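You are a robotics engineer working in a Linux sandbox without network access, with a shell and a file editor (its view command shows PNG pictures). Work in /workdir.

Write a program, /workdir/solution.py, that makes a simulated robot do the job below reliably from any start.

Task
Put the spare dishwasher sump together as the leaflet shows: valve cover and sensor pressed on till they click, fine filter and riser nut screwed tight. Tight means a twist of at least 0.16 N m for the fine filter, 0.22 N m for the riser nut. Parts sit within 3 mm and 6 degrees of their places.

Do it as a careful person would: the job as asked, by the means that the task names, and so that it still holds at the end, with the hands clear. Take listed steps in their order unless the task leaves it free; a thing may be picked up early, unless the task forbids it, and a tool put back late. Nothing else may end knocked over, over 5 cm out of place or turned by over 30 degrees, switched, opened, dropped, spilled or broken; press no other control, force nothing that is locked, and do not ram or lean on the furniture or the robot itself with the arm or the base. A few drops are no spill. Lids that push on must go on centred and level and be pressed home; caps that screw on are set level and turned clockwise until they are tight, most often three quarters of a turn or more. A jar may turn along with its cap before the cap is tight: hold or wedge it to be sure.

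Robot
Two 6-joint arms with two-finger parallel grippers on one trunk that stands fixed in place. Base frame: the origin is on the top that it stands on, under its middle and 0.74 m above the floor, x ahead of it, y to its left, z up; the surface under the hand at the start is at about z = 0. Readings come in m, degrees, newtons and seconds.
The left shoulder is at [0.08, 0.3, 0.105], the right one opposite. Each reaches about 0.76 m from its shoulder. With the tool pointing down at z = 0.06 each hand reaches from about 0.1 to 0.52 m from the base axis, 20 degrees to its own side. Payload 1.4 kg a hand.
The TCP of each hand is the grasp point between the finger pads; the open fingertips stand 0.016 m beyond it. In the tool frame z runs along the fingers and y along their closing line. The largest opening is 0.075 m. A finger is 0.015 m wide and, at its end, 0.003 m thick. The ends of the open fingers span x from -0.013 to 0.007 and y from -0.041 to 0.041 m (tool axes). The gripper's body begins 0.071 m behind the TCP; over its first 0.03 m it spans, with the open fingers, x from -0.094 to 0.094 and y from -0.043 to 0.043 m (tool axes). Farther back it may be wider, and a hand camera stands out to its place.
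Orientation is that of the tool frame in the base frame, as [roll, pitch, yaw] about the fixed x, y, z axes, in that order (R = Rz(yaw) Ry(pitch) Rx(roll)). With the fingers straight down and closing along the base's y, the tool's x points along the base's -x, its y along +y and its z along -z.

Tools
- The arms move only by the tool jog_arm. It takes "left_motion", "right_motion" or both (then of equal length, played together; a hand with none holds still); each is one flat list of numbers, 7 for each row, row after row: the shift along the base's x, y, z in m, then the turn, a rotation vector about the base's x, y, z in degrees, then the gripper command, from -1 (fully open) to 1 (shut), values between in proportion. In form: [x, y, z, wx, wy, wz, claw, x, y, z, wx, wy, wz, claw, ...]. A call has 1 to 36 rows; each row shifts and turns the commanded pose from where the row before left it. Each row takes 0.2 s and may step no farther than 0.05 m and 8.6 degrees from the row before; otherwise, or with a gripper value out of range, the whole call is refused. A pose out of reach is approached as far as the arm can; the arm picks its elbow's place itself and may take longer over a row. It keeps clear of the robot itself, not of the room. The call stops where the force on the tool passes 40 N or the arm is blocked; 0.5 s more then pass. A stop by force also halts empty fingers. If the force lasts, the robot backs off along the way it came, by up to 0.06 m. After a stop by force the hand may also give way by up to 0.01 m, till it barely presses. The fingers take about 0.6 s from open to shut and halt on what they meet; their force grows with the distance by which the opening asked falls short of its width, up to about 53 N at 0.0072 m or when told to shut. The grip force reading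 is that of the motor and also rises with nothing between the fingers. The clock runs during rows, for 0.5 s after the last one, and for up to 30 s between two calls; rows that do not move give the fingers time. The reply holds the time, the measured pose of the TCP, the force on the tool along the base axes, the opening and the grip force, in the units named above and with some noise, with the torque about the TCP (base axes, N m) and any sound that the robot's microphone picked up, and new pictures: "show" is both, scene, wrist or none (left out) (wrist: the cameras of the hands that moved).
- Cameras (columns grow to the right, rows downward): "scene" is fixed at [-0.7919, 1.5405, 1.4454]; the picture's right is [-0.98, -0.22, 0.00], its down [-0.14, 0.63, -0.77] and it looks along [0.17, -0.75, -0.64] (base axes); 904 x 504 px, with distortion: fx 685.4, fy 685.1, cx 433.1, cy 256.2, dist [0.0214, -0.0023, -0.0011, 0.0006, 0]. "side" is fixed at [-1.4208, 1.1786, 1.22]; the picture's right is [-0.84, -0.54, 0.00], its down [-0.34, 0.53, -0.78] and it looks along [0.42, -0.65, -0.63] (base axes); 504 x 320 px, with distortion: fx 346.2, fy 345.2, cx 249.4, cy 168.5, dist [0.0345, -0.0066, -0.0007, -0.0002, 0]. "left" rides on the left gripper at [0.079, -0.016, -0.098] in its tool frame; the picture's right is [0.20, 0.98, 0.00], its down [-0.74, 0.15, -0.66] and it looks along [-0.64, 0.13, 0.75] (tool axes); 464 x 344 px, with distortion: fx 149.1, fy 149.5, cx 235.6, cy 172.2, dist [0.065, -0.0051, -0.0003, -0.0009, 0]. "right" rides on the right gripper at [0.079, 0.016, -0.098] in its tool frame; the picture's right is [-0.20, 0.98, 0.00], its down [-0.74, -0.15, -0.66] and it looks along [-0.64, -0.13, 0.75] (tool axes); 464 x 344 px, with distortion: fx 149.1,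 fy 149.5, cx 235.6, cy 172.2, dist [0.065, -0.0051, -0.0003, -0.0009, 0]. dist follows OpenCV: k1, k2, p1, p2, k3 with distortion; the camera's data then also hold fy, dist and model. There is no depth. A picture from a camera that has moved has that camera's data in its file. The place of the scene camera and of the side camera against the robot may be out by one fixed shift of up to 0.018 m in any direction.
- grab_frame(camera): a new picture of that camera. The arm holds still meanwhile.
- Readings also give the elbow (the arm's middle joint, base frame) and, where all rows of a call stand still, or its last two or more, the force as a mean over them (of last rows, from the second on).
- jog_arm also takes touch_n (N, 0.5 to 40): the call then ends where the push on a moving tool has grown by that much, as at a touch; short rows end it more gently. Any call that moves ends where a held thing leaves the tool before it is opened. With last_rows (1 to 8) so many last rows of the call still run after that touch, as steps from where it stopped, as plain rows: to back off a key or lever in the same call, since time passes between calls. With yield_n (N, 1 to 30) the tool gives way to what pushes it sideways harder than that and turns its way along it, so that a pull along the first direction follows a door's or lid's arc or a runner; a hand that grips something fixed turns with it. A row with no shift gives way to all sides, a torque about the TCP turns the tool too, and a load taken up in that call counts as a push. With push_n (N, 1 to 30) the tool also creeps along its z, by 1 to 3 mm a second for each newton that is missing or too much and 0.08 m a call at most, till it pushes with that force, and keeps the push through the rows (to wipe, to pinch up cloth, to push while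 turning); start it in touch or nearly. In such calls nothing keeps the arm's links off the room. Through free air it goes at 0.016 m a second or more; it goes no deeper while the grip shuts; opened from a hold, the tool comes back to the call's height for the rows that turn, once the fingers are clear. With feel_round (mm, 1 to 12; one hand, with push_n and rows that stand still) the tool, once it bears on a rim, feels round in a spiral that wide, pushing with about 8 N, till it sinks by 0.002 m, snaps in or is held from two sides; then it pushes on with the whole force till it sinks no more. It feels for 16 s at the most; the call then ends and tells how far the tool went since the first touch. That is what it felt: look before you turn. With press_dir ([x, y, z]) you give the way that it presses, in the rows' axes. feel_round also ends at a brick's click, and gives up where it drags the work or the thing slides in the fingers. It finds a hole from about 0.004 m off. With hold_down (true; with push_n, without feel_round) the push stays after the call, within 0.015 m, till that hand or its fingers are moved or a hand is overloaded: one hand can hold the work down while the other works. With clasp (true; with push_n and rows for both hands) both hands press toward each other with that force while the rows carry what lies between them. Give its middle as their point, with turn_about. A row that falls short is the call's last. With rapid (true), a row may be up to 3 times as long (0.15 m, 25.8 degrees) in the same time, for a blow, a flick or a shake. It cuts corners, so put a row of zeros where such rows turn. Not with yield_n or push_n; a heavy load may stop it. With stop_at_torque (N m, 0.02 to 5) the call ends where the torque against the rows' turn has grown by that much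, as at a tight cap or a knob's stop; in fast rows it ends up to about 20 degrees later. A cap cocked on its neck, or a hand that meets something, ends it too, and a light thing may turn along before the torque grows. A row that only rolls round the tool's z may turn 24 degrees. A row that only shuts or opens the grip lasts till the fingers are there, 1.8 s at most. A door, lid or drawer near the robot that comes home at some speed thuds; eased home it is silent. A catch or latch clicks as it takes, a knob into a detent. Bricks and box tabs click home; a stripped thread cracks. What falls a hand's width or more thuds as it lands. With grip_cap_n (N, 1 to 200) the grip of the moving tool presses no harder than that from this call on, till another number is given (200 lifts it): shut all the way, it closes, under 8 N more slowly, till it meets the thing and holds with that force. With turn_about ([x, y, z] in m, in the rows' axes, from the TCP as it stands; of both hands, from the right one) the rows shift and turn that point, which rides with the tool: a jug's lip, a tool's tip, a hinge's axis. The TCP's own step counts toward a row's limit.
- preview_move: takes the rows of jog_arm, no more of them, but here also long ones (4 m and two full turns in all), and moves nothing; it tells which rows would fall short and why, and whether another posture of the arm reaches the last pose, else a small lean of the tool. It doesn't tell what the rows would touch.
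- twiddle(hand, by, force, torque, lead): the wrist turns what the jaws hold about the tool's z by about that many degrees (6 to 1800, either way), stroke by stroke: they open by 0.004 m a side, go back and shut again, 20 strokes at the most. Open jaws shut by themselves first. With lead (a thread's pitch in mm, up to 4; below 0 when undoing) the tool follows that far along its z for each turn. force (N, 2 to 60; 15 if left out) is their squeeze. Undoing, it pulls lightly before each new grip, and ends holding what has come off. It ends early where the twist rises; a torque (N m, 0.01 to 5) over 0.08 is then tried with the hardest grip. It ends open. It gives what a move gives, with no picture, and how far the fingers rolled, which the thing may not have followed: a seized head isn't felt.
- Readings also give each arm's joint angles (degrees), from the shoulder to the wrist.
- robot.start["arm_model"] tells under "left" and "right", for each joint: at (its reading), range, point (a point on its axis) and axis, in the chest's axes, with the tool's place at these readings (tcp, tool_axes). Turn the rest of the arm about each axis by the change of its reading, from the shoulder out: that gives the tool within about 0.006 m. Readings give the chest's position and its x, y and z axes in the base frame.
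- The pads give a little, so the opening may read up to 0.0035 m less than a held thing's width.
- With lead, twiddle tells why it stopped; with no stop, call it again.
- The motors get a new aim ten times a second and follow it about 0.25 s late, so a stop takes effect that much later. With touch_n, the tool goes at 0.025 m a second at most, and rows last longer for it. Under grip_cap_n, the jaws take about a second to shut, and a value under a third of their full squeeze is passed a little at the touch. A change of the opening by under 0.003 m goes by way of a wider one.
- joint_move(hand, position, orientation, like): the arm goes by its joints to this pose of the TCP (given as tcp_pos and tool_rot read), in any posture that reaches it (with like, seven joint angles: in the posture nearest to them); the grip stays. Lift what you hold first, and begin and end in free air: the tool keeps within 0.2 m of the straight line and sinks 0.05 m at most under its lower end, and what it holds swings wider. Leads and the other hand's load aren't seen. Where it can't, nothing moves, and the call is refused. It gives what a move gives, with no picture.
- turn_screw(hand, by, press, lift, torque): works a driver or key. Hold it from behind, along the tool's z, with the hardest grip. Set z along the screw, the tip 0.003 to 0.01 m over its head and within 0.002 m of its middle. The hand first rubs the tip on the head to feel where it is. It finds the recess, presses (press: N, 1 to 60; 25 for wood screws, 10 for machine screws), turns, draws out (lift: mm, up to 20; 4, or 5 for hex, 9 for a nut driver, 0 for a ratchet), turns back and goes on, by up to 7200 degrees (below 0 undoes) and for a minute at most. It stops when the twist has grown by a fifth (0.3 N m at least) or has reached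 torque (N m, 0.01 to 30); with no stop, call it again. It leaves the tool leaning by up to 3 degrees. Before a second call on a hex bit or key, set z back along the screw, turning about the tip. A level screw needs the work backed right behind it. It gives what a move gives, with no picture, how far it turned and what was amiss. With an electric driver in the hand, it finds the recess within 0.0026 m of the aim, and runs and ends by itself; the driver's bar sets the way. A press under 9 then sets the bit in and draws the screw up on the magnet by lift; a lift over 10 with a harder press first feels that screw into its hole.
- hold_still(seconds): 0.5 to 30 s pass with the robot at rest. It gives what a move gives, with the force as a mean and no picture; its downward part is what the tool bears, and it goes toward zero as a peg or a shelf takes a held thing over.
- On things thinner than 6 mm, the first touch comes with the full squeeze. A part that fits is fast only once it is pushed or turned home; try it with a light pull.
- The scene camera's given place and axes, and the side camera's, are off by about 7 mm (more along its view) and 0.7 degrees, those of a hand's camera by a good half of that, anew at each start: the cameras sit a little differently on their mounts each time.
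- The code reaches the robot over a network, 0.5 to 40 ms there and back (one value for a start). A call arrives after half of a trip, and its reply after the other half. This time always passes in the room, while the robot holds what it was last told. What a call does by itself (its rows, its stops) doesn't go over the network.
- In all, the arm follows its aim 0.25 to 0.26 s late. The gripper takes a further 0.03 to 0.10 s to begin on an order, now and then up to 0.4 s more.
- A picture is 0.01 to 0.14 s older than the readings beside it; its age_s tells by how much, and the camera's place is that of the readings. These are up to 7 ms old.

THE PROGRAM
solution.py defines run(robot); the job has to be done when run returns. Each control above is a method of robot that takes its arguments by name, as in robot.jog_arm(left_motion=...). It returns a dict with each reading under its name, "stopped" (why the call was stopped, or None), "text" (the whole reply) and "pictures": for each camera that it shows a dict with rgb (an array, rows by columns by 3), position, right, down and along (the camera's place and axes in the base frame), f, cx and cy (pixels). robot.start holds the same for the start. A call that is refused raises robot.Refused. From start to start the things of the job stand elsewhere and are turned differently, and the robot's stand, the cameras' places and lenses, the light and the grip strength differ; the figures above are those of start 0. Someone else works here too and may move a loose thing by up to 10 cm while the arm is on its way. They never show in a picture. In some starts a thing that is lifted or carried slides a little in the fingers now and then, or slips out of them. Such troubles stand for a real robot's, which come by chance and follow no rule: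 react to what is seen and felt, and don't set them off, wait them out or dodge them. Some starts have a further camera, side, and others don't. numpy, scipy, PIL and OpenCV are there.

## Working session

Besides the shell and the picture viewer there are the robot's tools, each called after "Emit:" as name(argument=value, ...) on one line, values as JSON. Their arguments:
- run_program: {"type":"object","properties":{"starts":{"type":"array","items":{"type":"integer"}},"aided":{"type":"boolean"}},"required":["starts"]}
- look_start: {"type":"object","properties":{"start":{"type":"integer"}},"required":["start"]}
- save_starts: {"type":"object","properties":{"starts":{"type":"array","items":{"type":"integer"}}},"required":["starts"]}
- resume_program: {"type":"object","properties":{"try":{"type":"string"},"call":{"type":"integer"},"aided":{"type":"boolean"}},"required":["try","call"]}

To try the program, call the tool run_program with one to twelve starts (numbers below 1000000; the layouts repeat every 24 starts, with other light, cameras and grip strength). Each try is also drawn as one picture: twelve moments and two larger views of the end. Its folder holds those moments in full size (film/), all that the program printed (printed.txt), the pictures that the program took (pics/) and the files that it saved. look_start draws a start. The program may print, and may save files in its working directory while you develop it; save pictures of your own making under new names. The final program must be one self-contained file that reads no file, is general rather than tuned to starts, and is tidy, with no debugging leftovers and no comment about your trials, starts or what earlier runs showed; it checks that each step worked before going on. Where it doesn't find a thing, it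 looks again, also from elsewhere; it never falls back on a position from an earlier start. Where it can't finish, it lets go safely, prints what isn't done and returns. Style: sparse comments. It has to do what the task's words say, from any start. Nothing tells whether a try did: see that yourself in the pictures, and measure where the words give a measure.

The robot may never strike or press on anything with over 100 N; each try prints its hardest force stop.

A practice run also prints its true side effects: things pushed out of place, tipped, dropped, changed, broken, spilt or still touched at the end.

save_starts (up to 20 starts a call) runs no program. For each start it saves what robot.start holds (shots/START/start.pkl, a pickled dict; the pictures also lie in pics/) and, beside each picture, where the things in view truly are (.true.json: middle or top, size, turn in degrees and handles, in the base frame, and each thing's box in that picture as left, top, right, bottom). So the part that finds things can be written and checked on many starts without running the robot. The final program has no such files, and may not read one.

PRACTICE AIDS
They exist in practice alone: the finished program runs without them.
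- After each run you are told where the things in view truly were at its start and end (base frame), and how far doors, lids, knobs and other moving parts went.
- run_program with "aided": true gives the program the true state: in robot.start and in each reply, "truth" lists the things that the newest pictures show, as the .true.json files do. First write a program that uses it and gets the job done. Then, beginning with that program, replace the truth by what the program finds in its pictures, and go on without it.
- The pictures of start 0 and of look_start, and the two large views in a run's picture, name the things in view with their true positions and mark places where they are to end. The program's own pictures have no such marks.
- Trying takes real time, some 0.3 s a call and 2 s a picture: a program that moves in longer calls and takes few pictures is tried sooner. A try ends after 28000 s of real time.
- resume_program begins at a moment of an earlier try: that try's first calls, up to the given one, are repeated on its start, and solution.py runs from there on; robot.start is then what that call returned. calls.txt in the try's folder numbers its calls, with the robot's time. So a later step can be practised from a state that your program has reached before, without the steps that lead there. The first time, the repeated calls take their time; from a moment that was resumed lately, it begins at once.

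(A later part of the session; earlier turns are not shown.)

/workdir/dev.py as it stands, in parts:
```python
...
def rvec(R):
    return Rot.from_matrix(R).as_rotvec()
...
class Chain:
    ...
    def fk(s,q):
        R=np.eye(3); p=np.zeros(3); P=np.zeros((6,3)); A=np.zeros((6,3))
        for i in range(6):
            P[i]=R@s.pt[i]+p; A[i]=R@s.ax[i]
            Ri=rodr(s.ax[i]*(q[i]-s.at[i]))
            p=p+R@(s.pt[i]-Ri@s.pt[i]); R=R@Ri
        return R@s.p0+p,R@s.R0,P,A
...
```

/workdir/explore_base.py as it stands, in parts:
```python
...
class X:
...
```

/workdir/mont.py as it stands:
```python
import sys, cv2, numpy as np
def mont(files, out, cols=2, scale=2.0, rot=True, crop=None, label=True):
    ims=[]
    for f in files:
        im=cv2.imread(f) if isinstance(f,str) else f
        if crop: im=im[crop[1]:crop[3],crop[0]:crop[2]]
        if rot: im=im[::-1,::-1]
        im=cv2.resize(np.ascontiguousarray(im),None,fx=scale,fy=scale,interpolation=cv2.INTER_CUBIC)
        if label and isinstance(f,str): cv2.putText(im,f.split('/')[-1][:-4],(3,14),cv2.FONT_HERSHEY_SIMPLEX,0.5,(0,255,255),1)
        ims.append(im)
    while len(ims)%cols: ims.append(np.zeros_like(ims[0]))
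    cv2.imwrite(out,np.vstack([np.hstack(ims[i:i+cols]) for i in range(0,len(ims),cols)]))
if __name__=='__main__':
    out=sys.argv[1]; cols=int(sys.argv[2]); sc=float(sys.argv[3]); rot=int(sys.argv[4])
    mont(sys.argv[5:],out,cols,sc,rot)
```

```bash
cd /workdir; ls runs; cut -c1-170 runs/*5_start0/printed.txt | head -90
```

```text
002_start1
004_start0
005_start0
005_start8
go [0.3  0.2  0.13] left [0.2999, 0.1991, 0.1292] [-180.0, -0.3, 179.9] [1.8, -0.4, 0.8] 0.075 0.0 None 1.8 []
zero left [0.2999, 0.1992, 0.1291] [-180.0, -0.3, 179.9] [1.4, 0.4, 0.5] 0.075 0.1 None 2.5 []
zero left [0.2998, 0.1992, 0.1291] [-180.0, -0.3, 179.9] [1.0, -0.1, -0.1] 0.075 0.1 None 3.3 []
zero left [0.2998, 0.1992, 0.1291] [-180.0, -0.3, 179.9] [1.1, -0.3, 0.3] 0.075 0.0 None 4.0 []
+x left [0.3002, 0.1992, 0.1295] [-180.0, -0.3, 179.9] [-0.5, 1.2, -1.8] 0.075 0.1 None 4.8 []
+x left [0.3015, 0.2, 0.1302] [-179.9, -0.1, -179.9] [-1.3, 0.0, 1.2] 0.075 0.1 None 5.5 []
+x left [0.3014, 0.1998, 0.1303] [-179.9, -0.2, -179.9] [-0.6, -0.5, 0.4] 0.075 0.0 None 6.3 []
+x left [0.3026, 0.1996, 0.1302] [-179.9, -0.1, -179.9] [-1.1, 0.5, 0.3] 0.075 0.0 None 7.0 []
+x left [0.3035, 0.1991, 0.1303] [-179.9, -0.1, -179.9] [-0.6, 0.3, -0.5] 0.075 0.1 None 7.8 []
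+x left [0.3046, 0.1993, 0.1303] [-179.8, -0.1, -179.9] [-1.2, -1.2, -0.2] 0.075 0.1 None 8.5 []
+x left [0.3053, 0.1998, 0.1297] [-179.9, -0.1, -179.9] [-1.3, -0.2, 0.2] 0.075 0.0 None 9.2 []
+x left [0.3065, 0.2001, 0.1287] [-179.9, -0.2, -179.9] [-0.2, 0.1, -0.3] 0.075 0.0 None 10.0 []
-x left [0.3064, 0.1999, 0.1291] [-179.9, -0.2, -179.9] [-0.9, 0.5, -0.3] 0.075 0.1 None 10.8 []
-x left [0.3062, 0.1997, 0.1291] [-179.9, -0.2, -180.0] [-0.2, 0.0, -0.4] 0.075 0.0 None 11.5 []
-x left [0.3059, 0.1995, 0.1287] [-179.9, -0.3, -180.0] [1.6, 0.1, 1.0] 0.075 0.0 None 12.2 []
-x left [0.3053, 0.2, 0.1289] [-179.9, -0.2, -180.0] [1.2, -0.4, 0.3] 0.075 0.1 None 13.0 []
-x left [0.3038, 0.2006, 0.1291] [-179.9, -0.2, -179.8] [3.3, -0.6, 0.8] 0.075 0.0 None 13.8 []
-x left [0.3029, 0.2001, 0.1295] [-179.9, -0.2, -179.9] [0.6, -1.5, 0.2] 0.075 0.1 None 14.5 []
-x left [0.3016, 0.1999, 0.1294] [-179.9, -0.3, -179.9] [1.3, -0.5, 0.3] 0.075 0.0 None 15.2 []
-x left [0.301, 0.1998, 0.1296] [-179.9, -0.2, -179.9] [1.4, 0.2, 0.0] 0.075 0.0 None 16.0 []
+y left [0.3001, 0.2011, 0.1293] [-179.9, -0.3, -179.9] [0.7, 0.0, 0.0] 0.075 0.1 None 16.7 []
+y left [0.3001, 0.2018, 0.1293] [-179.9, -0.2, -179.8] [2.8, -0.5, 0.4] 0.075 0.1 None 17.5 []
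+y left [0.2999, 0.2016, 0.1288] [-179.9, -0.3, -179.9] [0.3, 0.3, 1.3] 0.075 0.1 None 18.2 []
+y left [0.3002, 0.2024, 0.1293] [-179.9, -0.2, -179.9] [0.0, -0.1, 1.1] 0.075 0.2 None 19.0 []
+y left [0.3, 0.2048, 0.129] [-179.9, -0.2, -179.9] [2.0, -0.6, 1.1] 0.075 0.1 None 19.7 []
+y left [0.3002, 0.2054, 0.1298] [-179.9, -0.2, -179.9] [-0.6, -0.5, -0.3] 0.075 0.1 None 20.5 []
-z left [0.3003, 0.2053, 0.1296] [-179.9, -0.2, -179.9] [0.7, 0.1, 1.6] 0.075 0.1 None 21.2 []
-z left [0.2999, 0.2055, 0.1279] [-179.9, -0.3, -179.9] [1.3, -0.1, 0.7] 0.075 0.1 None 22.0 []
-z left [0.299, 0.2057, 0.1268] [180.0, -0.4, -179.9] [0.5, 0.2, 0.4] 0.075 0.1 None 22.7 []
-z left [0.2991, 0.2054, 0.1251] [180.0, -0.4, -179.9] [0.5, 0.5, -0.1] 0.075 0.0 None 23.5 []
-z left [0.2995, 0.2054, 0.125] [-180.0, -0.3, -179.9] [0.2, -0.5, -0.1] 0.075 0.1 None 24.2 []
-z left [0.3, 0.2053, 0.1242] [-179.9, -0.2, 180.0] [0.7, -0.2, -0.1] 0.075 0.0 None 25.0 []
+z left [0.3, 0.2057, 0.1242] [-179.9, -0.2, 180.0] [0.7, 0.4, 0.4] 0.075 0.1 None 25.7 []
+z left [0.2996, 0.2055, 0.1243] [-179.9, -0.3, 180.0] [1.4, -0.6, -0.6] 0.075 0.0 None 26.5 []
+z left [0.2991, 0.2054, 0.1256] [-180.0, -0.3, 180.0] [-1.0, 1.1, -1.1] 0.075 0.2 None 27.2 []
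+z left [0.2994, 0.2058, 0.1266] [-180.0, -0.3, -179.9] [-1.8, 0.5, -0.7] 0.075 0.1 None 28.0 []
+z left [0.2991, 0.2053, 0.127] [-179.9, -0.3, 180.0] [0.9, 0.5, 0.1] 0.075 0.1 None 28.7 []
+z left [0.3004, 0.2052, 0.1291] [-179.9, -0.1, -180.0] [-0.1, 0.0, -0.3] 0.075 0.0 None 29.5 []
go [0.31  0.16  0.125] left [0.31, 0.1606, 0.1249] [-179.9, 0.0, 79.9] [-0.6, -0.5, 0.6] 0.075 0.0 None 33.2 []
go [0.31  0.16  0.125] left [0.3088, 0.1598, 0.126] [179.8, 0.2, 109.6] [-0.7, 0.3, 0.5] 0.075 0.0 None 35.0 []
go [0.31  0.16  0.125] left [0.3095, 0.1601, 0.1246] [179.9, -0.1, 140.4] [-0.5, 0.2, -0.6] 0.075 0.0 None 36.7 []
go [0.31  0.16  0.125] left [0.3106, 0.1596, 0.1238] [179.9, -0.2, 169.7] [1.3, -1.3, 0.0] 0.075 0.0 None 38.5 []
go [0.31  0.16  0.125] left [0.31, 0.1603, 0.1255] [-179.9, 0.0, -160.0] [1.0, -0.9, 0.4] 0.075 0.1 None 40.2 []
go [0.31  0.16  0.125] left [0.309, 0.1602, 0.124] [180.0, 0.0, -130.0] [-0.4, -1.3, -0.5] 0.075 0.0 None 42.0 []
go [0.31  0.16  0.125] left [0.3114, 0.16, 0.1258] [-179.9, 0.1, -100.0] [0.0, 0.2, -0.1] 0.075 0.0 None 43.7 []
go [0.29 0.2  0.11] left [0.2901, 0.1999, 0.1099] [179.7, -0.1, -119.6] [0.4, -0.6, 0.6] 0.075 0.0 None 45.1 []
go [0.29 0.2  0.11] left [0.2888, 0.2009, 0.1113] [-179.7, 0.2, -159.8] [-0.6, 0.6, -0.3] 0.075 0.1 None 47.0 []
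go [0.29 0.2  0.11] left [0.2895, 0.2002, 0.1101] [-179.9, 0.2, 160.1] [-0.6, 1.2, -1.5] 0.075 0.0 None 49.0 []
go [0.29 0.2  0.11] left [0.2919, 0.2, 0.1083] [-179.9, -0.3, 120.1] [0.1, -0.6, -0.6] 0.075 0.0 None 51.0 []
go [0.29 0.2  0.11] left [0.29, 0.1995, 0.1113] [179.9, 0.1, 79.7] [-0.2, 0.1, -1.0] 0.075 0.1 None 52.9 []
go [0.3   0.11  0.115] left [0.2992, 0.1099, 0.1147] [179.9, 0.5, 79.7] [-0.1, 0.6, -0.5] 0.075 0.0 None 54.5 []
go [0.3   0.11  0.115] left [0.2979, 0.1093, 0.1152] [-179.7, -0.4, 119.9] [-1.9, 1.8, -1.0] 0.075 0.1 None 56.4 []
go [0.3   0.11  0.115] left [0.3015, 0.1105, 0.1142] [179.7, -0.4, 160.0] [-0.6, -0.2, -0.4] 0.075 0.0 None 58.4 []
go [0.3   0.11  0.115] left [0.3004, 0.1088, 0.115] [179.9, 0.0, -159.9] [-0.1, -0.7, 0.4] 0.075 0.0 None 60.3 []
go [0.3   0.11  0.115] left [0.2995, 0.1102, 0.114] [180.0, 0.3, -120.3] [-0.1, -1.0, -0.2] 0.075 0.1 None 62.3 []
go [0.26 0.16 0.11] left [0.2599, 0.161, 0.1118] [-179.6, 9.9, -179.4] [0.6, -0.7, 0.0] 0.075 0.1 None 64.8 []
go [0.2  0.16 0.1 ] left [0.1995, 0.1593, 0.1005] [-179.9, 25.1, 179.9] [1.2, 0.3, -1.1] 0.075 0.1 None 66.2 []
go [0.15 0.12 0.12] left [0.1509, 0.1215, 0.1202] [179.7, 10.0, 160.3] [-0.4, 1.7, -1.6] 0.075 0.1 None 67.8 []
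go [0.16 0.05 0.07] left [0.1605, 0.0502, 0.0697] [-179.9, 0.2, 140.0] [-0.4, 0.4, 0.0] 0.075 0.2 None 69.3 []
go [0.22 0.   0.1 ] left [0.2183, -0.0019, 0.1007] [179.9, 0.1, 139.6] [-1.9, 3.1, -0.4] 0.075 0.0 None 70.7 []
go [0.32 0.   0.09] left [0.3196, 0.0002, 0.0905] [-179.8, 4.6, 149.8] [-0.4, 1.7, 0.0] 0.075 0.1 None 72.2 []
go [0.35 0.1  0.2 ] left [0.3507, 0.0986, 0.1989] [-179.7, 20.1, 160.3] [1.4, -1.1, 0.9] 0.075 0.2 None 74.2 []
go [0.3  0.2  0.22] left [0.3007, 0.2003, 0.2221] [179.9, 20.3, 179.9] [0.1, -0.4, -0.3] 0.075 0.0 None 75.7 []
go [0.3  0.3  0.16] left [0.3006, 0.3001, 0.1604] [179.6, 0.3, 150.1] [0.2, -1.2, 0.1] 0.075 0.1 None 77.7 []
go [0.3  0.4  0.13] left [0.2986, 0.4008, 0.1293] [-179.6, -0.8, 120.2] [0.2, -0.8, -0.3] 0.075 0.1 None 79.5 []
go [0.25 0.45 0.12] left [0.2507, 0.4509, 0.1198] [179.8, 0.0, 179.6] [-0.7, 0.1, -0.1] 0.075 0.1 None 82.0 []
go [0.35 0.45 0.12] left [0.3505, 0.4538, 0.1181] [179.9, 0.4, -159.8] [-0.7, -0.4, 0.1] 0.075 0.1 None 83.6 []
go [0.4  0.35 0.11] left [0.3993, 0.3482, 0.1132] [-180.0, 0.0, 150.1] [-1.8, 0.4, -0.2] 0.075 0.0 None 85.9 []
go [0.2  0.35 0.09] left [0.2023, 0.3488, 0.0882] [170.3, -0.3, 150.1] [0.9, 1.0, 0.7] 0.075 0.1 None 88.1 []
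go [0.25 0.3  0.12] left [0.2459, 0.3001, 0.1199] [-165.2, 0.2, 179.6] [-0.9, -0.8, -0.6] 0.075 0.0 None 90.0 []
go [0.33 0.16 0.12] left [0.3326, 0.1608, 0.1207] [-179.8, 0.1, -179.9] [2.3, -0.5, 1.1] 0.075 0.0 None 92.0 []
go [0.33 0.16 0.12] left [0.3298, 0.1598, 0.1188] [179.9, -0.2, -179.7] [0.5, 0.0, -0.1] 0.056 0.1 None 93.2 []
go [0.33 0.16 0.12] left [0.3294, 0.1602, 0.1189] [179.8, -0.1, -179.9] [-0.4, 0.4, -0.4] 0.038 0.1 None 94.3 []
go [0.33 0.16 0.12] left [0.33, 0.1602, 0.1206] [180.0, 0.2, 179.9] [-0.3, -0.7, -0.6] 0.019 0.1 None 95.5 []
go [0.33 0.16 0.12] left [0.3296, 0.1601, 0.1207] [180.0, 0.2, 180.0] [0.3, 0.1, -1.5] 0.0 40.4 None 96.6 []
go [0.25 0.42 0.13] left [0.2481, 0.4214, 0.1303] [179.4, 0.0, 179.9] [-0.2, -0.8, 0.2] 0.075 0.1 None 99.4 []
go [ 0.3  -0.1   0.12] right [0.2989, -0.0991, 0.1175] [179.9, -0.4, -150.1] [0.8, 0.6, 0.8] 0.075 0.0 None 101.2 []
go [0.3  0.   0.12] right [0.3013, -0.001, 0.122] [-179.8, 5.5, -120.1] [-2.9, -4.0, -1.5] 0.075 0.0 None 102.9 []
go [0.3  0.07 0.13] right [0.3006, 0.0687, 0.1282] [179.8, 19.5, -110.1] [0.9, 0.3, -0.2] 0.075 0.0 None 104.3 []
go [0.2  0.03 0.12] right [0.1998, 0.0299, 0.1224] [-180.0, 0.5, -129.5] [-0.3, -0.3, -0.6] 0.075 0.0 None 105.8 []
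go [ 0.2  -0.1   0.15] right [0.1998, -0.0976, 0.1481] [-179.6, -0.3, -159.9] [0.8, 0.8, 0.2] 0.075 0.0 None 107.6 []
go [ 0.2  -0.2   0.15] right [0.2007, -0.2002, 0.1522] [179.8, 0.5, -160.4] [0.9, -0.3, -0.1] 0.075 0.1 None 109.2 []
go [ 0.3  -0.2   0.15] right [0.2962, -0.2003, 0.149] [-179.9, -0.4, -179.4] [-1.1, -0.5, -0.7] 0.075 0.2 None 110.7 []
go [ 0.35 -0.1   0.11] right [0.3528, -0.1019, 0.1113] [179.6, 5.0, 179.6] [-2.1, -0.8, 0.5] 0.075 0.2 None 112.5 []
go [ 0.3  -0.15  0.11] right [0.3019, -0.1477, 0.1082] [-179.7, 0.4, 140.3] [0.5, 0.7, 1.0] 0.075 0.1 None 114.4 []
go [ 0.3  -0.15  0.11] right [0.2996, -0.1498, 0.1097] [179.6, -0.4, -100.8] [1.2, 0.3, -0.3] 0.075 0.1 None 118.8 []
go [ 0.22 -0.3   0.11] right [0.22, -0.2988, 0.1104] [-179.5, 0.2, -119.7] [0.3, 0.5, -0.6] 0.075 0.1 None 120.8 []
```

```bash
cd /workdir; cat >> dev.py <<'E'
def load(run):
    L=pickle.load(open(f'runs/{run}/log.pkl','rb')); out=[]
    for i,r in enumerate(L):
        for h in ('left','right'):
            if h in r.get('pictures',{}):
                c=r['pictures'][h]
                out.append(dict(i=i,h=h,rgb=c['rgb'],c=np.array(c['position']),R=Rot.from_matrix(np.array([c['right'],c['down'],c['along']]).T).as_matrix(),
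                  q=np.radians(np.array(r[h+'_joint angles'])[J]),w=r[h+'_grip_width'],p=np.array(r[h+'_tcp_pos']),T=Rot.from_euler('xyz',r[h+'_tool_rot'],degrees=True).as_matrix(),r=r))
    return L,out
K=np.array([[149.1,0,235.6],[0,149.5,172.2],[0,0,1]]); D=np.array([0.065,-0.0051,-0.0003,-0.0009,0])
def projc(X):
    z=np.maximum(X[...,2],1e-4); x=X[...,0]/z; y=X[...,1]/z; r2=x*x+y*y
    rr=np.minimum(r2,7.0); k=1+D[0]*rr+D[1]*rr*rr
    xd=x*k+2*D[2]*x*y+D[3]*(r2+2*x*x); yd=y*k+D[2]*(r2+2*y*y)+2*D[3]*x*y
    return np.stack([K[0,0]*xd+K[0,2],K[1,1]*yd+K[1,2]],-1)
def proj(X,R,c): return projc((np.asarray(X)-c)@R)
def rays(uv):
    uv=np.asarray(uv,float); n=cv2.undistortPointsIter(uv.reshape(-1,1,2),K,D,None,None,(3,50,1e-9)).reshape(uv.shape)
    return np.concatenate([n,np.ones(uv.shape[:-1]+(1,))],-1)
def ortho(rgb,R,c,x0,x1,y0,y1,res,z=0,interp=cv2.INTER_LINEAR):
    xs=np.arange(x1,x0,-res); ys=np.arange(y1,y0,-res)
    G=np.stack(np.broadcast_arrays(xs[:,None],ys[None,:],z),-1)
    uv=proj(G,R,c).astype(np.float32)
    return cv2.remap(rgb,uv[...,0],uv[...,1],interp)
E
python3 - <<'E'
from dev import *
from mont import mont
L,V=load('005_start8')
print(len(V))
ims=[ortho(v['rgb'][...,::-1],v['R'],v['c'],0.0,0.6,-0.25,0.55,0.0016) for v in [V[k] for k in (2,4,6,8,20,22,23,25,27,29,42,43)]]
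mont(ims,'v/a.png',4,0.9,0)
E
```

```text
51
```

View /workdir/v/a.png

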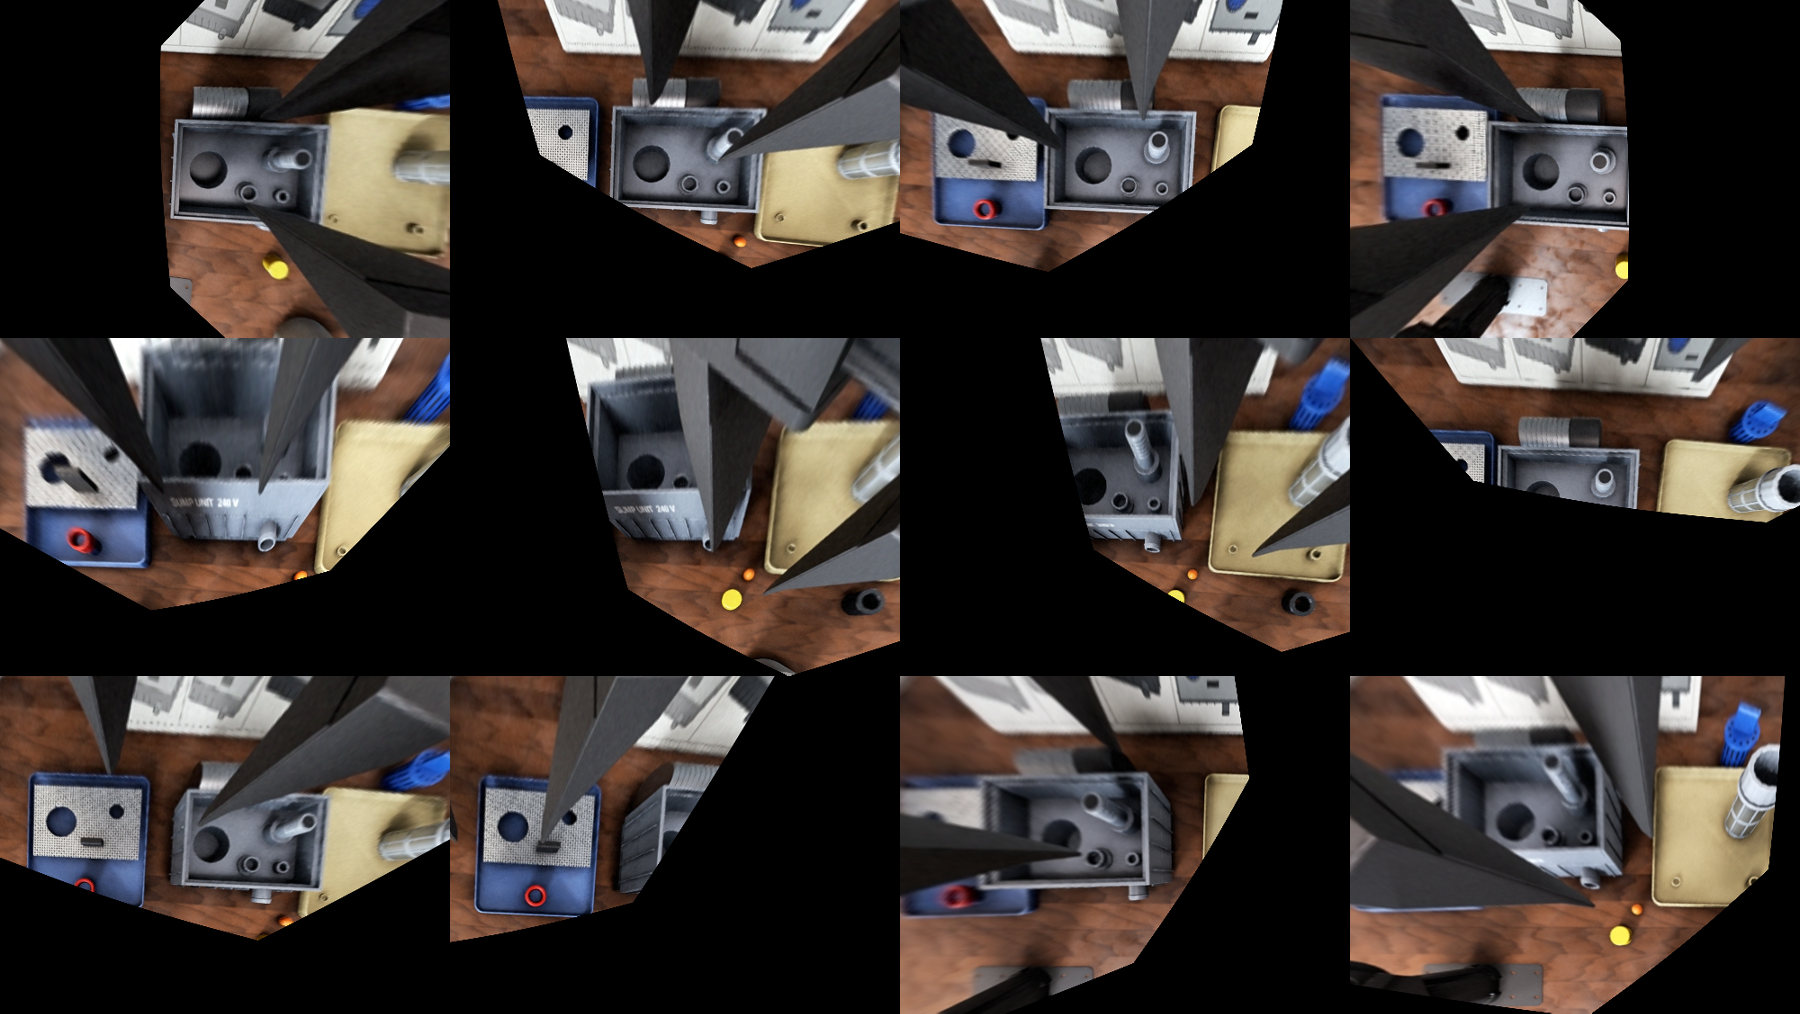

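```bash
cd /workdir; cat > sfm.py <<'E'
from dev import *
from scipy.optimize import least_squares
from scipy import sparse
X0,X1,Y0,Y1=-0.1,0.62,-0.7,0.75
def woodmask(rgb):
    f=cv2.GaussianBlur(rgb.astype(np.float32),(0,0),1.0)+4
    a=np.log(f[...,0]/f[...,1]); b=np.log(f[...,1]/f[...,2])
    m=(a>0.25)&(a<0.95)&(b>0.12)&(b<0.9)&(a<2.2*b+0.1)&(b<1.35*a)&(f[...,0]>30)
    return cv2.erode(m.astype(np.uint8),np.ones((5,5),np.uint8))
def grain(v,res):
    xs=np.arange(X0,X1,res); ys=np.arange(Y0,Y1,res)
    G=np.stack(np.broadcast_arrays(xs[:,None],ys[None,:],0.),-1).astype(np.float32)
    Xc=(G-v['c'].astype(np.float32))@v['R'].astype(np.float32)
    uv=projc(Xc).astype(np.float32)
    d=np.linalg.norm(Xc,axis=-1)
    m=cv2.remap(v['wood'],uv[...,0],uv[...,1],cv2.INTER_NEAREST)*(Xc[...,2]>0.02)*(Xc[...,2]*d/v['c'][2]/149<0.0045)
    m=m.astype(np.float32)
    g=cv2.remap(v['log'],uv[...,0],uv[...,1],cv2.INTER_CUBIC)
    bl=lambda s: cv2.GaussianBlur(g*m,(0,0),s/res)/(cv2.GaussianBlur(m,(0,0),s/res)+1e-4)
    return (bl(0.0012)-bl(0.005))*m,m
def match(V,res,half,reach,pairs=None,thr=0.6):
    O=[grain(v,res) for v in V]; h=int(half/res); r=int(np.ceil(reach/res)); out=[]
    full=[cv2.blur(m,(2*h+1,2*h+1))[::h,::h]>0.93 for g,m in O]
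    for i in range(len(V)):
        js=sorted(range(len(V)),key=lambda j:-(full[i]&full[j]).sum())
        js=[j for j in js if j!=i]
        js=js[:4]+js[4:30:3]
        for j in js:
            cells=np.argwhere(full[i]&full[j])*h
            if len(cells)>40: cells=cells[np.random.choice(len(cells),40,replace=False)]
            for a,b in cells:
                if min(a,b)<h+r or a+h+r+1>O[i][0].shape[0] or b+h+r+1>O[i][0].shape[1]: continue
                t=O[i][0][a-h:a+h+1,b-h:b+h+1]; s=cv2.matchTemplate(O[j][0][a-h-r:a+h+r+1,b-h-r:b+h+r+1],t,cv2.TM_CCOEFF_NORMED)
                y,x=np.unravel_index(s.argmax(),s.shape)
                if s[y,x]<thr or min(x,y)==0 or max(x,y)==2*r: continue
                n=s[y-1:y+2,x-1:x+2]; g=np.array([n[2,1]-n[0,1],n[1,2]-n[1,0]])/2
                Hxy=(n[2,2]+n[0,0]-n[0,2]-n[2,0])/4
                H=-np.array([[n[2,1]+n[0,1]-2*n[1,1],Hxy],[Hxy,n[1,2]+n[1,0]-2*n[1,1]]])
                w,U=np.linalg.eigh(H)
                if w[0]<1e-4: continue
                d=np.linalg.solve(H,g)
                if np.abs(d).max()>1.2: continue
                P=np.array([X0+a*res,Y0+b*res,0]); Q=P+np.r_[(np.array([y-r,x-r])+d)*res,0]
                W=(U*np.sqrt(w/res**2/max(1-s[y,x],0.05))).T
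                out.append((i,j,(P-V[i]['c'])@V[i]['R'],(Q-V[j]['c'])@V[j]['R'],W,s[y,x]))
    return [np.array(x) for x in zip(*out)]
def ground(R,c,d):
    w=np.einsum('nij,nj->ni',R,d); return c[:,:2]-w[:,:2]*(c[:,2:]/w[:,2:])
def solve_free(V,M,scale):
    I,Jx,A,B,W,sc=M; n=len(V)
    R0=np.array([v['R0'] for v in V]); c0=np.array([v['c0'] for v in V])
    def poses(x):
        x=x.reshape(n,6); return Rot.from_rotvec(x[:,3:]).as_matrix()@R0,c0+x[:,:3]
    x=np.array([np.r_[v['c']-v['c0'],rvec(v['R']@v['R0'].T)] for v in V]).ravel()
    pw=np.tile([1/0.01]*3+[1/0.06]*3,n)
    def res(x):
        R,c=poses(x); return np.einsum('nij,nj->ni',W,ground(R[I],c[I],A)-ground(R[Jx],c[Jx],B))
    for it in range(25):
        R,c=poses(x); gi=ground(R[I],c[I],A); gj=ground(R[Jx],c[Jx],B)
        hs=(np.mean(c0[:,2])/np.mean(c[:,2]))
        e=np.einsum('nij,nj->ni',W,gi-gj); s=scale*max(1,8*0.7**it)
        w=1/np.sqrt(1+(e*e).sum(1)/s**2)/0.15
        rows=[];cols=[];vals=[]
        for k in range(6):
            dx=np.zeros((n,6)); dx[:,k]=1e-6; R1,c1=poses(x+dx.ravel())
            for idx,g0,d,sg in ((I,gi,A,1),(Jx,gj,B,-1)):
                de=sg*np.einsum('nij,nj->ni',W,(ground(R1[idx],c1[idx],d)-g0)/1e-6)
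                if k==2: de=de-e/np.mean(c[:,2])/2
                de=de*w[:,None]
                rows.append(np.arange(2*len(I)));cols.append(np.repeat(idx*6+k,2));vals.append(de.ravel())
        Jm=sparse.csr_matrix((np.concatenate(vals),(np.concatenate(rows),np.concatenate(cols))),shape=(2*len(I),6*n))
        H=(Jm.T@Jm).toarray()+np.diag(pw**2); g=Jm.T@(e*w[:,None]).ravel()+pw**2*x
        x=x-np.linalg.solve(H,g)
    R,c=poses(x)
    for k,v in enumerate(V): v['R']=R[k]; v['c']=c[k]; v['n']=int(((I==k)|(Jx==k))[np.linalg.norm(e,axis=1)<scale*2].sum())
    print('matches',len(I),'med mm',1000*np.median(np.linalg.norm(gi-gj,axis=1)),'med e',np.median(np.linalg.norm(e,axis=1)),'inl',np.mean(np.linalg.norm(e,axis=1)<2*scale),'h',np.mean(c[:,2]-c0[:,2]))
def prep(V):
    for v in V:
        v['R0']=v['R'].copy(); v['c0']=v['c'].copy(); v['wood']=woodmask(v['rgb'])
        v['log']=np.log(v['rgb'][...,:2].astype(np.float32).mean(-1)+6)
if __name__=='__main__':
    import sys,time
    L,V=load(sys.argv[1]); prep(V); t=time.time()
    for res,half,reach,sc in ((0.002,0.024,0.03,1.0),(0.0015,0.018,0.008,0.4),(0.001,0.014,0.003,0.3),(0.001,0.014,0.003,0.3)):
        M=match(V,res,half,reach); solve_free(V,M,sc); print(time.time()-t)
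    for k,v in enumerate(V): print(k,v['h'][0],v['n'],np.degrees(v['q']).round(),(1000*(v['c']-v['c0'])).round(1),np.degrees(rvec(v['R']@v['R0'].T)).round(2))
    pickle.dump(V,open(f'runs/{sys.argv[1]}/V.pkl','wb'))
E
python3 sfm.py 005_start8
```

```text
matches 4136 med mm 0.42041921410981853 med e 0.19769534892315715 inl 0.9927466150870407 h -0.0010474010176677372
2.023766040802002
matches 13972 med mm 0.3963436429180407 med e 0.22237192955242158 inl 0.9677927283137704 h 0.0006716104040748466
8.980870962142944
matches 17110 med mm 0.45338526245266564 med e 0.26047867779197154 inl 0.923261250730567 h 0.0008895674041346143
19.86882972717285
matches 17349 med mm 0.45844040759233734 med e 0.2600871252056759 inl 0.924721885987665 h 0.0009173162951968368
29.638983726501465
0 l 479 [ 0. 26. 76. 79. 90.  0.] [3.2 1.1 5.2] [0.44 2.1  5.42]
1 r 496 [12. 26. 74. 82. 90. 12.] [ 4.  -3.9 -3.9] [ 0.56 -1.06  0.98]
2 l 571 [ 37.   7.  97.  76.  90. -63.] [-10.    5.5   3.4] [2.2  1.81 5.7 ]
3 l 1031 [ 35.  10.  93.  76.  90. -36.] [-7.7  0.3  4.7] [2.11 1.72 5.38]
4 l 569 [31. 12. 91. 77. 90. -9.] [-2.5 -2.3  4.9] [1.99 1.85 5.26]
5 l 188 [27. 12. 91. 77. 90. 17.] [ 4.3 -0.7  4.5] [1.8  2.09 5.52]
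6 l 737 [23. 10. 93. 77. 90. 43.] [6.8 0.9 1.8] [1.78 2.02 5.36]
7 l 652 [21.  6. 99. 76. 90. 71.] [ 8.5  5.7 -0.9] [1.66 2.24 5.39]
8 l 290 [ 20.   0. 104.  76.  90. 101.] [ 7.9 12.1 -3. ] [1.54 2.22 5.46]
9 l 417 [ 14.  -3. 110.  72.  90.  74.] [ 6.7  7.4 -0.7] [1.32 2.17 5.38]
10 l 694 [ 17.   2. 106.  72.  90.  37.] [5.4 1.6 2.3] [1.42 2.05 5.69]
11 l 300 [ 23.   5. 103.  72.  90.   3.] [-0.7 -1.2  4. ] [1.57 1.88 5.61]
12 l 853 [ 29.   4. 104.  72.  90. -31.] [-7.4 -0.   4.8] [1.78 1.86 5.7 ]
13 l 852 [ 33.  -2. 109.  72.  90. -67.] [-12.    5.1   2.8] [1.98 1.97 5.53]
14 l 481 [ 45.  12.  93.  74.  90. -56.] [-8.4  5.1  2.8] [2.61 1.52 5.59]
15 l 557 [ 42.  17.  88.  76.  90. -19.] [-4.4 -1.8  4. ] [2.48 1.46 5.36]
16 l 267 [36. 17. 87. 76. 90. 16.] [ 4.5 -0.9  5.1] [2.18 2.1  5.35]
17 l 958 [32. 13. 93. 74. 90. 52.] [ 7.9  0.9 -0.2] [2.27 1.79 5.41]
18 l 605 [30.  7. 99. 74. 90. 90.] [ 9.4  7.3 -4. ] [2.34 1.91 5.41]
19 l 417 [ 33.  -6. 112.  65.  95.  33.] [ 2.1 -1.   1.6] [1.58 1.82 5.51]
20 l 621 [ 52. -26. 130.  60. 110.  49.] [ 1.6  0.9 -1.1] [1.3  1.1  5.25]
21 l 1115 [ 61. -16. 119.  69.  96.  40.] [ 0.3 -2.1 -0.4] [2.62 0.97 5.6 ]
22 l 832 [ 64.   9. 107.  64.  90.  24.] [ 0.2 -3.2 -0.7] [3.36 0.46 5.65]
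23 l 453 [60. 24. 80. 75. 90. 19.] [ 0.9 -5.2 -0.3] [3.29 0.71 5.4 ]
24 l 0 [48. 34. 68. 74. 92. 18.] [0. 0. 0.] [0. 0. 0.]
25 l 802 [35. 12. 74. 75. 95. 14.] [ 0.7 -2.4  4.2] [1.05 2.38 5.02]
26 l 659 [24. -7. 88. 80. 98. 23.] [ 0.1 -0.9  5.1] [0.24 2.08 5.  ]
27 l 774 [  4.   2.  95.  83.  90. -26.] [-4.1 -3.3  6.6] [0.53 2.21 5.39]
28 l 1224 [-13.  -0. 104.  77.  90. -73.] [-11.4  -1.2   3. ] [-0.57  2.09  5.45]
29 l 342 [-33.   1. 105.  74.  90. -33.] [-2.5 -2.2  5.2] [-1.56  1.65  5.43]
30 l 616 [-27.  21.  81.  78.  90.  -7.] [2.4 4.3 6.2] [-1.21  1.83  5.65]
31 l 611 [ -4.  24.  79.  78.  90. -34.] [-2.4  0.8  5.9] [0.   2.38 5.62]
32 l 920 [ -1. -25. 133.  67.  98. -32.] [-8.2 -3.8  1.8] [-0.33  1.55  5.56]
33 l 790 [-10.  -7. 114.  76.  75. -11.] [-0.2 -3.2  7. ] [-0.04  3.01  5.29]
34 l 362 [24. 16. 88. 76. 90. 24.] [ 5.5 -0.3  3.1] [1.7  1.91 5.6 ]
35 l 525 [24. 16. 88. 76. 90. 24.] [ 4.6 -0.3  2.5] [1.75 1.77 5.58]
36 l 582 [24. 16. 88. 77. 90. 24.] [ 5.  -0.3  2.8] [1.78 1.89 5.58]
37 l 616 [24. 16. 88. 76. 90. 24.] [ 5.1 -0.6  2.8] [1.8  1.96 5.65]
38 l 811 [24. 16. 88. 76. 90. 24.] [ 4.8 -0.6  2.7] [1.82 1.94 5.48]
39 l 379 [-27.  -2. 106.  76.  90. -27.] [-1.9 -2.5  5.4] [-1.11  1.72  5.52]
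40 r 381 [39. 19. 84. 78. 90.  9.] [-0.8 -0.9 -5.3] [ 0.44 -0.75  1.16]
41 r 942 [52. 30. 66. 78. 90. -8.] [-3.3  3.  -5.6] [ 0.19 -0.57  1.07]
42 r 965 [ 56.  30.  65.  66.  85. -13.] [-3.7  5.  -4.7] [-0.08 -0.55  1.26]
43 r 770 [65. 29. 69. 82. 90. 15.] [-5.9  2.4 -8.4] [ 0.07 -0.66  1.12]
44 r 1039 [50.  2. 96. 81. 90. 30.] [-3.7 -1.9 -5.3] [ 0.31 -0.84  1.31]
45 r 664 [ 33. -12. 110.  82.  90.  13.] [-1.2 -4.2 -4.5] [ 0.54 -0.97  1.28]
46 r 687 [19.  6. 92. 82. 90. 19.] [ 1.7 -4.6 -3.1] [ 0.57 -0.91  1.33]
47 r 554 [32. 22. 81. 73. 92. 32.] [ 2.1 -2.4 -3.7] [ 0.3  -0.76  1.03]
48 r 549 [ 24.   6. 102.  72.  90.  64.] [ 0.4 -5.8 -3.6] [ 0.17 -0.89  1.32]
49 r 659 [ 38.  10.  98.  73.  90. -42.] [-2.9 -0.8 -4.8] [ 0.66 -0.51  1.03]
50 r 428 [ 12. -19. 124.  75.  90. -48.] [-0.8 -5.  -5.3] [ 0.93 -0.92  1.26]
```

```bash
cd /workdir; python3 sfm.py 005_start0 | head -8; cat > fitarm.py <<'E'
from dev import *
import sys
from scipy.optimize import least_squares
def gravity(ch,q):
    p,R,P,A=ch.fk(q)
    coms=[(P[1]+P[2])/2,(P[2]+P[3])/2,(P[3]+P[4])/2,P[5],P[5]+R[:,2]*0.05]; m=[1.4,1.0,0.45,0.4,0.7]
    t=np.zeros(6)
    for j in range(1,6):
        for k in range(j-1,5): t[j]+=A[j]@np.cross(coms[k]-P[j],[0,0,-9.81*m[k]])
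    return t
for run in sys.argv[1:]:
  V=pickle.load(open(f'runs/{run}/V.pkl','rb')); S=V[0]['r']
  for h in ('left',):
    ch=Chain(S,h); W=[v for v in V if v['h']==h and v['n']>100]
    for v in W:
        p,R,P,A=ch.fk(v['q']); v['P']=P; v['A']=A; v['g']=gravity(ch,v['q'])
    for a,b in zip(W[1:],W[:-1]): a['dir']=np.sign(a['q']-b['q'])*(np.abs(a['q']-b['q'])>0.02)+b.get('dir',0)*(np.abs(a['q']-b['q'])<=0.02)
    W[0]['dir']=np.zeros(6)
    def design(v,kinds):
        cols=[]; Jq=np.r_[np.cross(v['A'],v['c0']-v['P']).T,v['A'].T]; pri=[]
        def twist(Rf,o): return np.block([[Rf,np.cross(Rf.T,v['c0']-o).T],[np.zeros((3,3)),Rf]])
        if 'q' in kinds: cols.append(Jq); pri+=[0.1]*6
        if 'm' in kinds: cols.append(twist(v['T'],v['c0'])); pri+=[0.005]*3+[0.007]*3
        if 'b' in kinds: cols.append(twist(np.eye(3),np.array([0.06,0.3,0]))); pri+=[0.01]*3+[0.02]*3
        if 's' in kinds: cols.append(np.r_[v['c0']-[0.06,0.3,0],0,0,0][:,None]); pri+=[0.02]
        if 'g' in kinds: cols.append((Jq*v['g'])[:,1:4]); pri+=[0.01]*3
        if 'd' in kinds: cols.append(Jq*v['dir']); pri+=[0.01]*6
        if 'k' in kinds: cols.append(Jq*(v['q']-np.radians([20,10,95,75,90,0]))); pri+=[0.02]*6
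        return np.hstack(cols),np.array(pri)
    y=np.array([np.r_[v['c']-v['c0'],rvec(v['R']@v['R0'].T)] for v in W])
    for kinds in ('qmbs','qmbsg','qmbsd','qmbsk','qmbsgd'):
        A=np.array([design(v,kinds)[0] for v in W]); pri=design(W[0],kinds)[1]
        w=np.array([1/0.0005]*3+[1/0.002]*3)
        Aw=(A*w[None,:,None]).reshape(-1,A.shape[2]); x=np.linalg.solve(Aw.T@Aw+np.diag(pri**-2.),Aw.T@(y*w).ravel())
        e=y-A@x
        print(run,kinds,'rms mm',1000*e[:,:3].std(0),'deg',np.degrees(e[:,3:].std(0)))
        print('   dq',np.degrees(x[:6]).round(2),'mount',(1000*x[6:9]).round(1),np.degrees(x[9:12]).round(2),'base',(1000*x[12:15]).round(1),np.degrees(x[15:18]).round(2),'s',x[18].round(4),'rest',np.degrees(x[19:]).round(3))
E
python3 fitarm.py 005_start0 005_start8
```

```text
matches 7099 med mm 0.38763869056593137 med e 0.2074031728257432 inl 0.995492322862375 h -0.0014766547192566221
2.2139933109283447
matches 18948 med mm 0.3194279621958551 med e 0.21609494661087017 inl 0.9708148617268313 h 0.00023014322069304954
10.76543402671814
matches 22120 med mm 0.3733308507596879 med e 0.2569448620427843 inl 0.9367992766726944 h 0.00045531816837397575
23.056741952896118
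matches 22091 med mm 0.37056252383479293 med e 0.2539393947801072 inl 0.9331854601421393 h 0.00038088896534544547
34.01484131813049
005_start0 qmbs rms mm [0.4595 0.5055 0.3284] deg [0.0779 0.0799 0.1454]
   dq [-1.51  0.67 -0.08 -0.43 -2.22  1.48] mount [ 7.   4.5 -0.8] [ 0.32  0.13 -0.08] base [ 1.9 -3.  -3.1] [ 0.19 -1.13  0.06] s 0.0073 rest []
005_start0 qmbsg rms mm [0.4407 0.5165 0.3088] deg [0.0657 0.0622 0.1454]
   dq [-1.5   0.45 -0.24 -0.53 -2.19  1.5 ] mount [ 7.   4.4 -0.1] [ 0.32  0.11 -0.08] base [ 2.1 -3.1 -2.1] [ 0.16 -1.13  0.06] s 0.0074 rest [0.031 0.051 0.256]
005_start0 qmbsd rms mm [0.3463 0.3424 0.3134] deg [0.0744 0.0813 0.0487]
   dq [-1.54  0.67  0.03 -0.54 -2.21  1.45] mount [ 7.   4.3 -1.4] [ 0.31  0.11 -0.09] base [ 1.9 -3.  -3.1] [ 0.18 -1.12  0.06] s 0.0072 rest [-0.126  0.026 -0.001 -0.007 -0.004 -0.026]
005_start0 qmbsk rms mm [0.434  0.5043 0.325 ] deg [0.0606 0.0689 0.1347]
   dq [-1.51  0.56 -0.   -0.37 -2.2   1.49] mount [ 6.8  4.5 -0.6] [ 0.32  0.11 -0.07] base [ 1.7 -3.  -3.8] [ 0.17 -1.14  0.06] s 0.0105 rest [-0.124  0.054 -0.227 -0.367 -0.231 -0.073]
005_start0 qmbsgd rms mm [0.3281 0.3618 0.3079] deg [0.0641 0.0616 0.0486]
   dq [-1.53  0.47 -0.35 -0.62 -2.18  1.46] mount [ 7.   4.3 -0.8] [ 0.32  0.1  -0.09] base [ 2.  -3.2 -2.3] [ 0.15 -1.12  0.06] s 0.0073 rest [ 0.028  0.09   0.249 -0.127  0.008 -0.008 -0.008 -0.005 -0.027]
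005_start8 qmbs rms mm [0.5394 0.5803 0.5255] deg [0.078  0.1165 0.1302]
   dq [-1.17  0.45  0.7   2.23 -0.18  4.23] mount [-5.9  2.5 -0.7] [-0.05 -0.17 -0.05] base [-0.1  4.9 -4.8] [ 0.49 -0.99  0.05] s 0.0219 rest []
005_start8 qmbsg rms mm [0.5111 0.576  0.4716] deg [0.0717 0.1068 0.1304]
   dq [-1.16  0.22  0.64  2.04 -0.15  4.24] mount [-5.9  2.4  0.3] [-0.03 -0.18 -0.05] base [ 0.   4.7 -3.2] [ 0.45 -0.99  0.05] s 0.0219 rest [0.033 0.045 0.427]
005_start8 qmbsd rms mm [0.5264 0.5354 0.51  ] deg [0.0789 0.119  0.0657]
   dq [-1.18  0.44  0.74  2.19 -0.17  4.22] mount [-5.9  2.3 -1.1] [-0.05 -0.18 -0.06] base [-0.1  4.9 -5.1] [ 0.48 -0.98  0.05] s 0.0219 rest [-0.09   0.012 -0.005 -0.015  0.006 -0.021]
005_start8 qmbsk rms mm [0.5188 0.5685 0.4858] deg [0.0711 0.1145 0.1287]
   dq [-1.18  0.36  0.61  2.45 -0.15  4.23] mount [-6.   2.5  0.1] [-0.04 -0.18 -0.05] base [-0.1  4.8 -5.4] [ 0.46 -1.01  0.05] s 0.0239 rest [-0.052  0.155 -0.13  -0.584 -0.338 -0.045]
005_start8 qmbsgd rms mm [0.4989 0.5352 0.466 ] deg [0.0716 0.1052 0.0662]
   dq [-1.17  0.21  0.59  2.03 -0.13  4.23] mount [-5.9  2.3 -0.1] [-0.03 -0.18 -0.06] base [ 0.   4.7 -3.5] [ 0.44 -0.99  0.05] s 0.0218 rest [ 0.035  0.056  0.441 -0.089 -0.    -0.002 -0.025  0.003 -0.023]
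```

```bash
cd /workdir
python3 - <<'E'
from dev import *
from mont import mont
V=pickle.load(open('runs/005_start8/V.pkl','rb'))
m=np.mean([v['rgb'][...,::-1] for v in V if v['h']=='left' and v['w']>0.074],0)
g=lambda m:(255*(m/255.)**0.6).astype(np.uint8)
ims=[g(m)]+[g(V[k]['rgb'][...,::-1]) for k in (36,37,38)]
mont(ims,'v/a.png',2,3.3,1,crop=(75,130,360,344))
E
```

```text
(no output)
```

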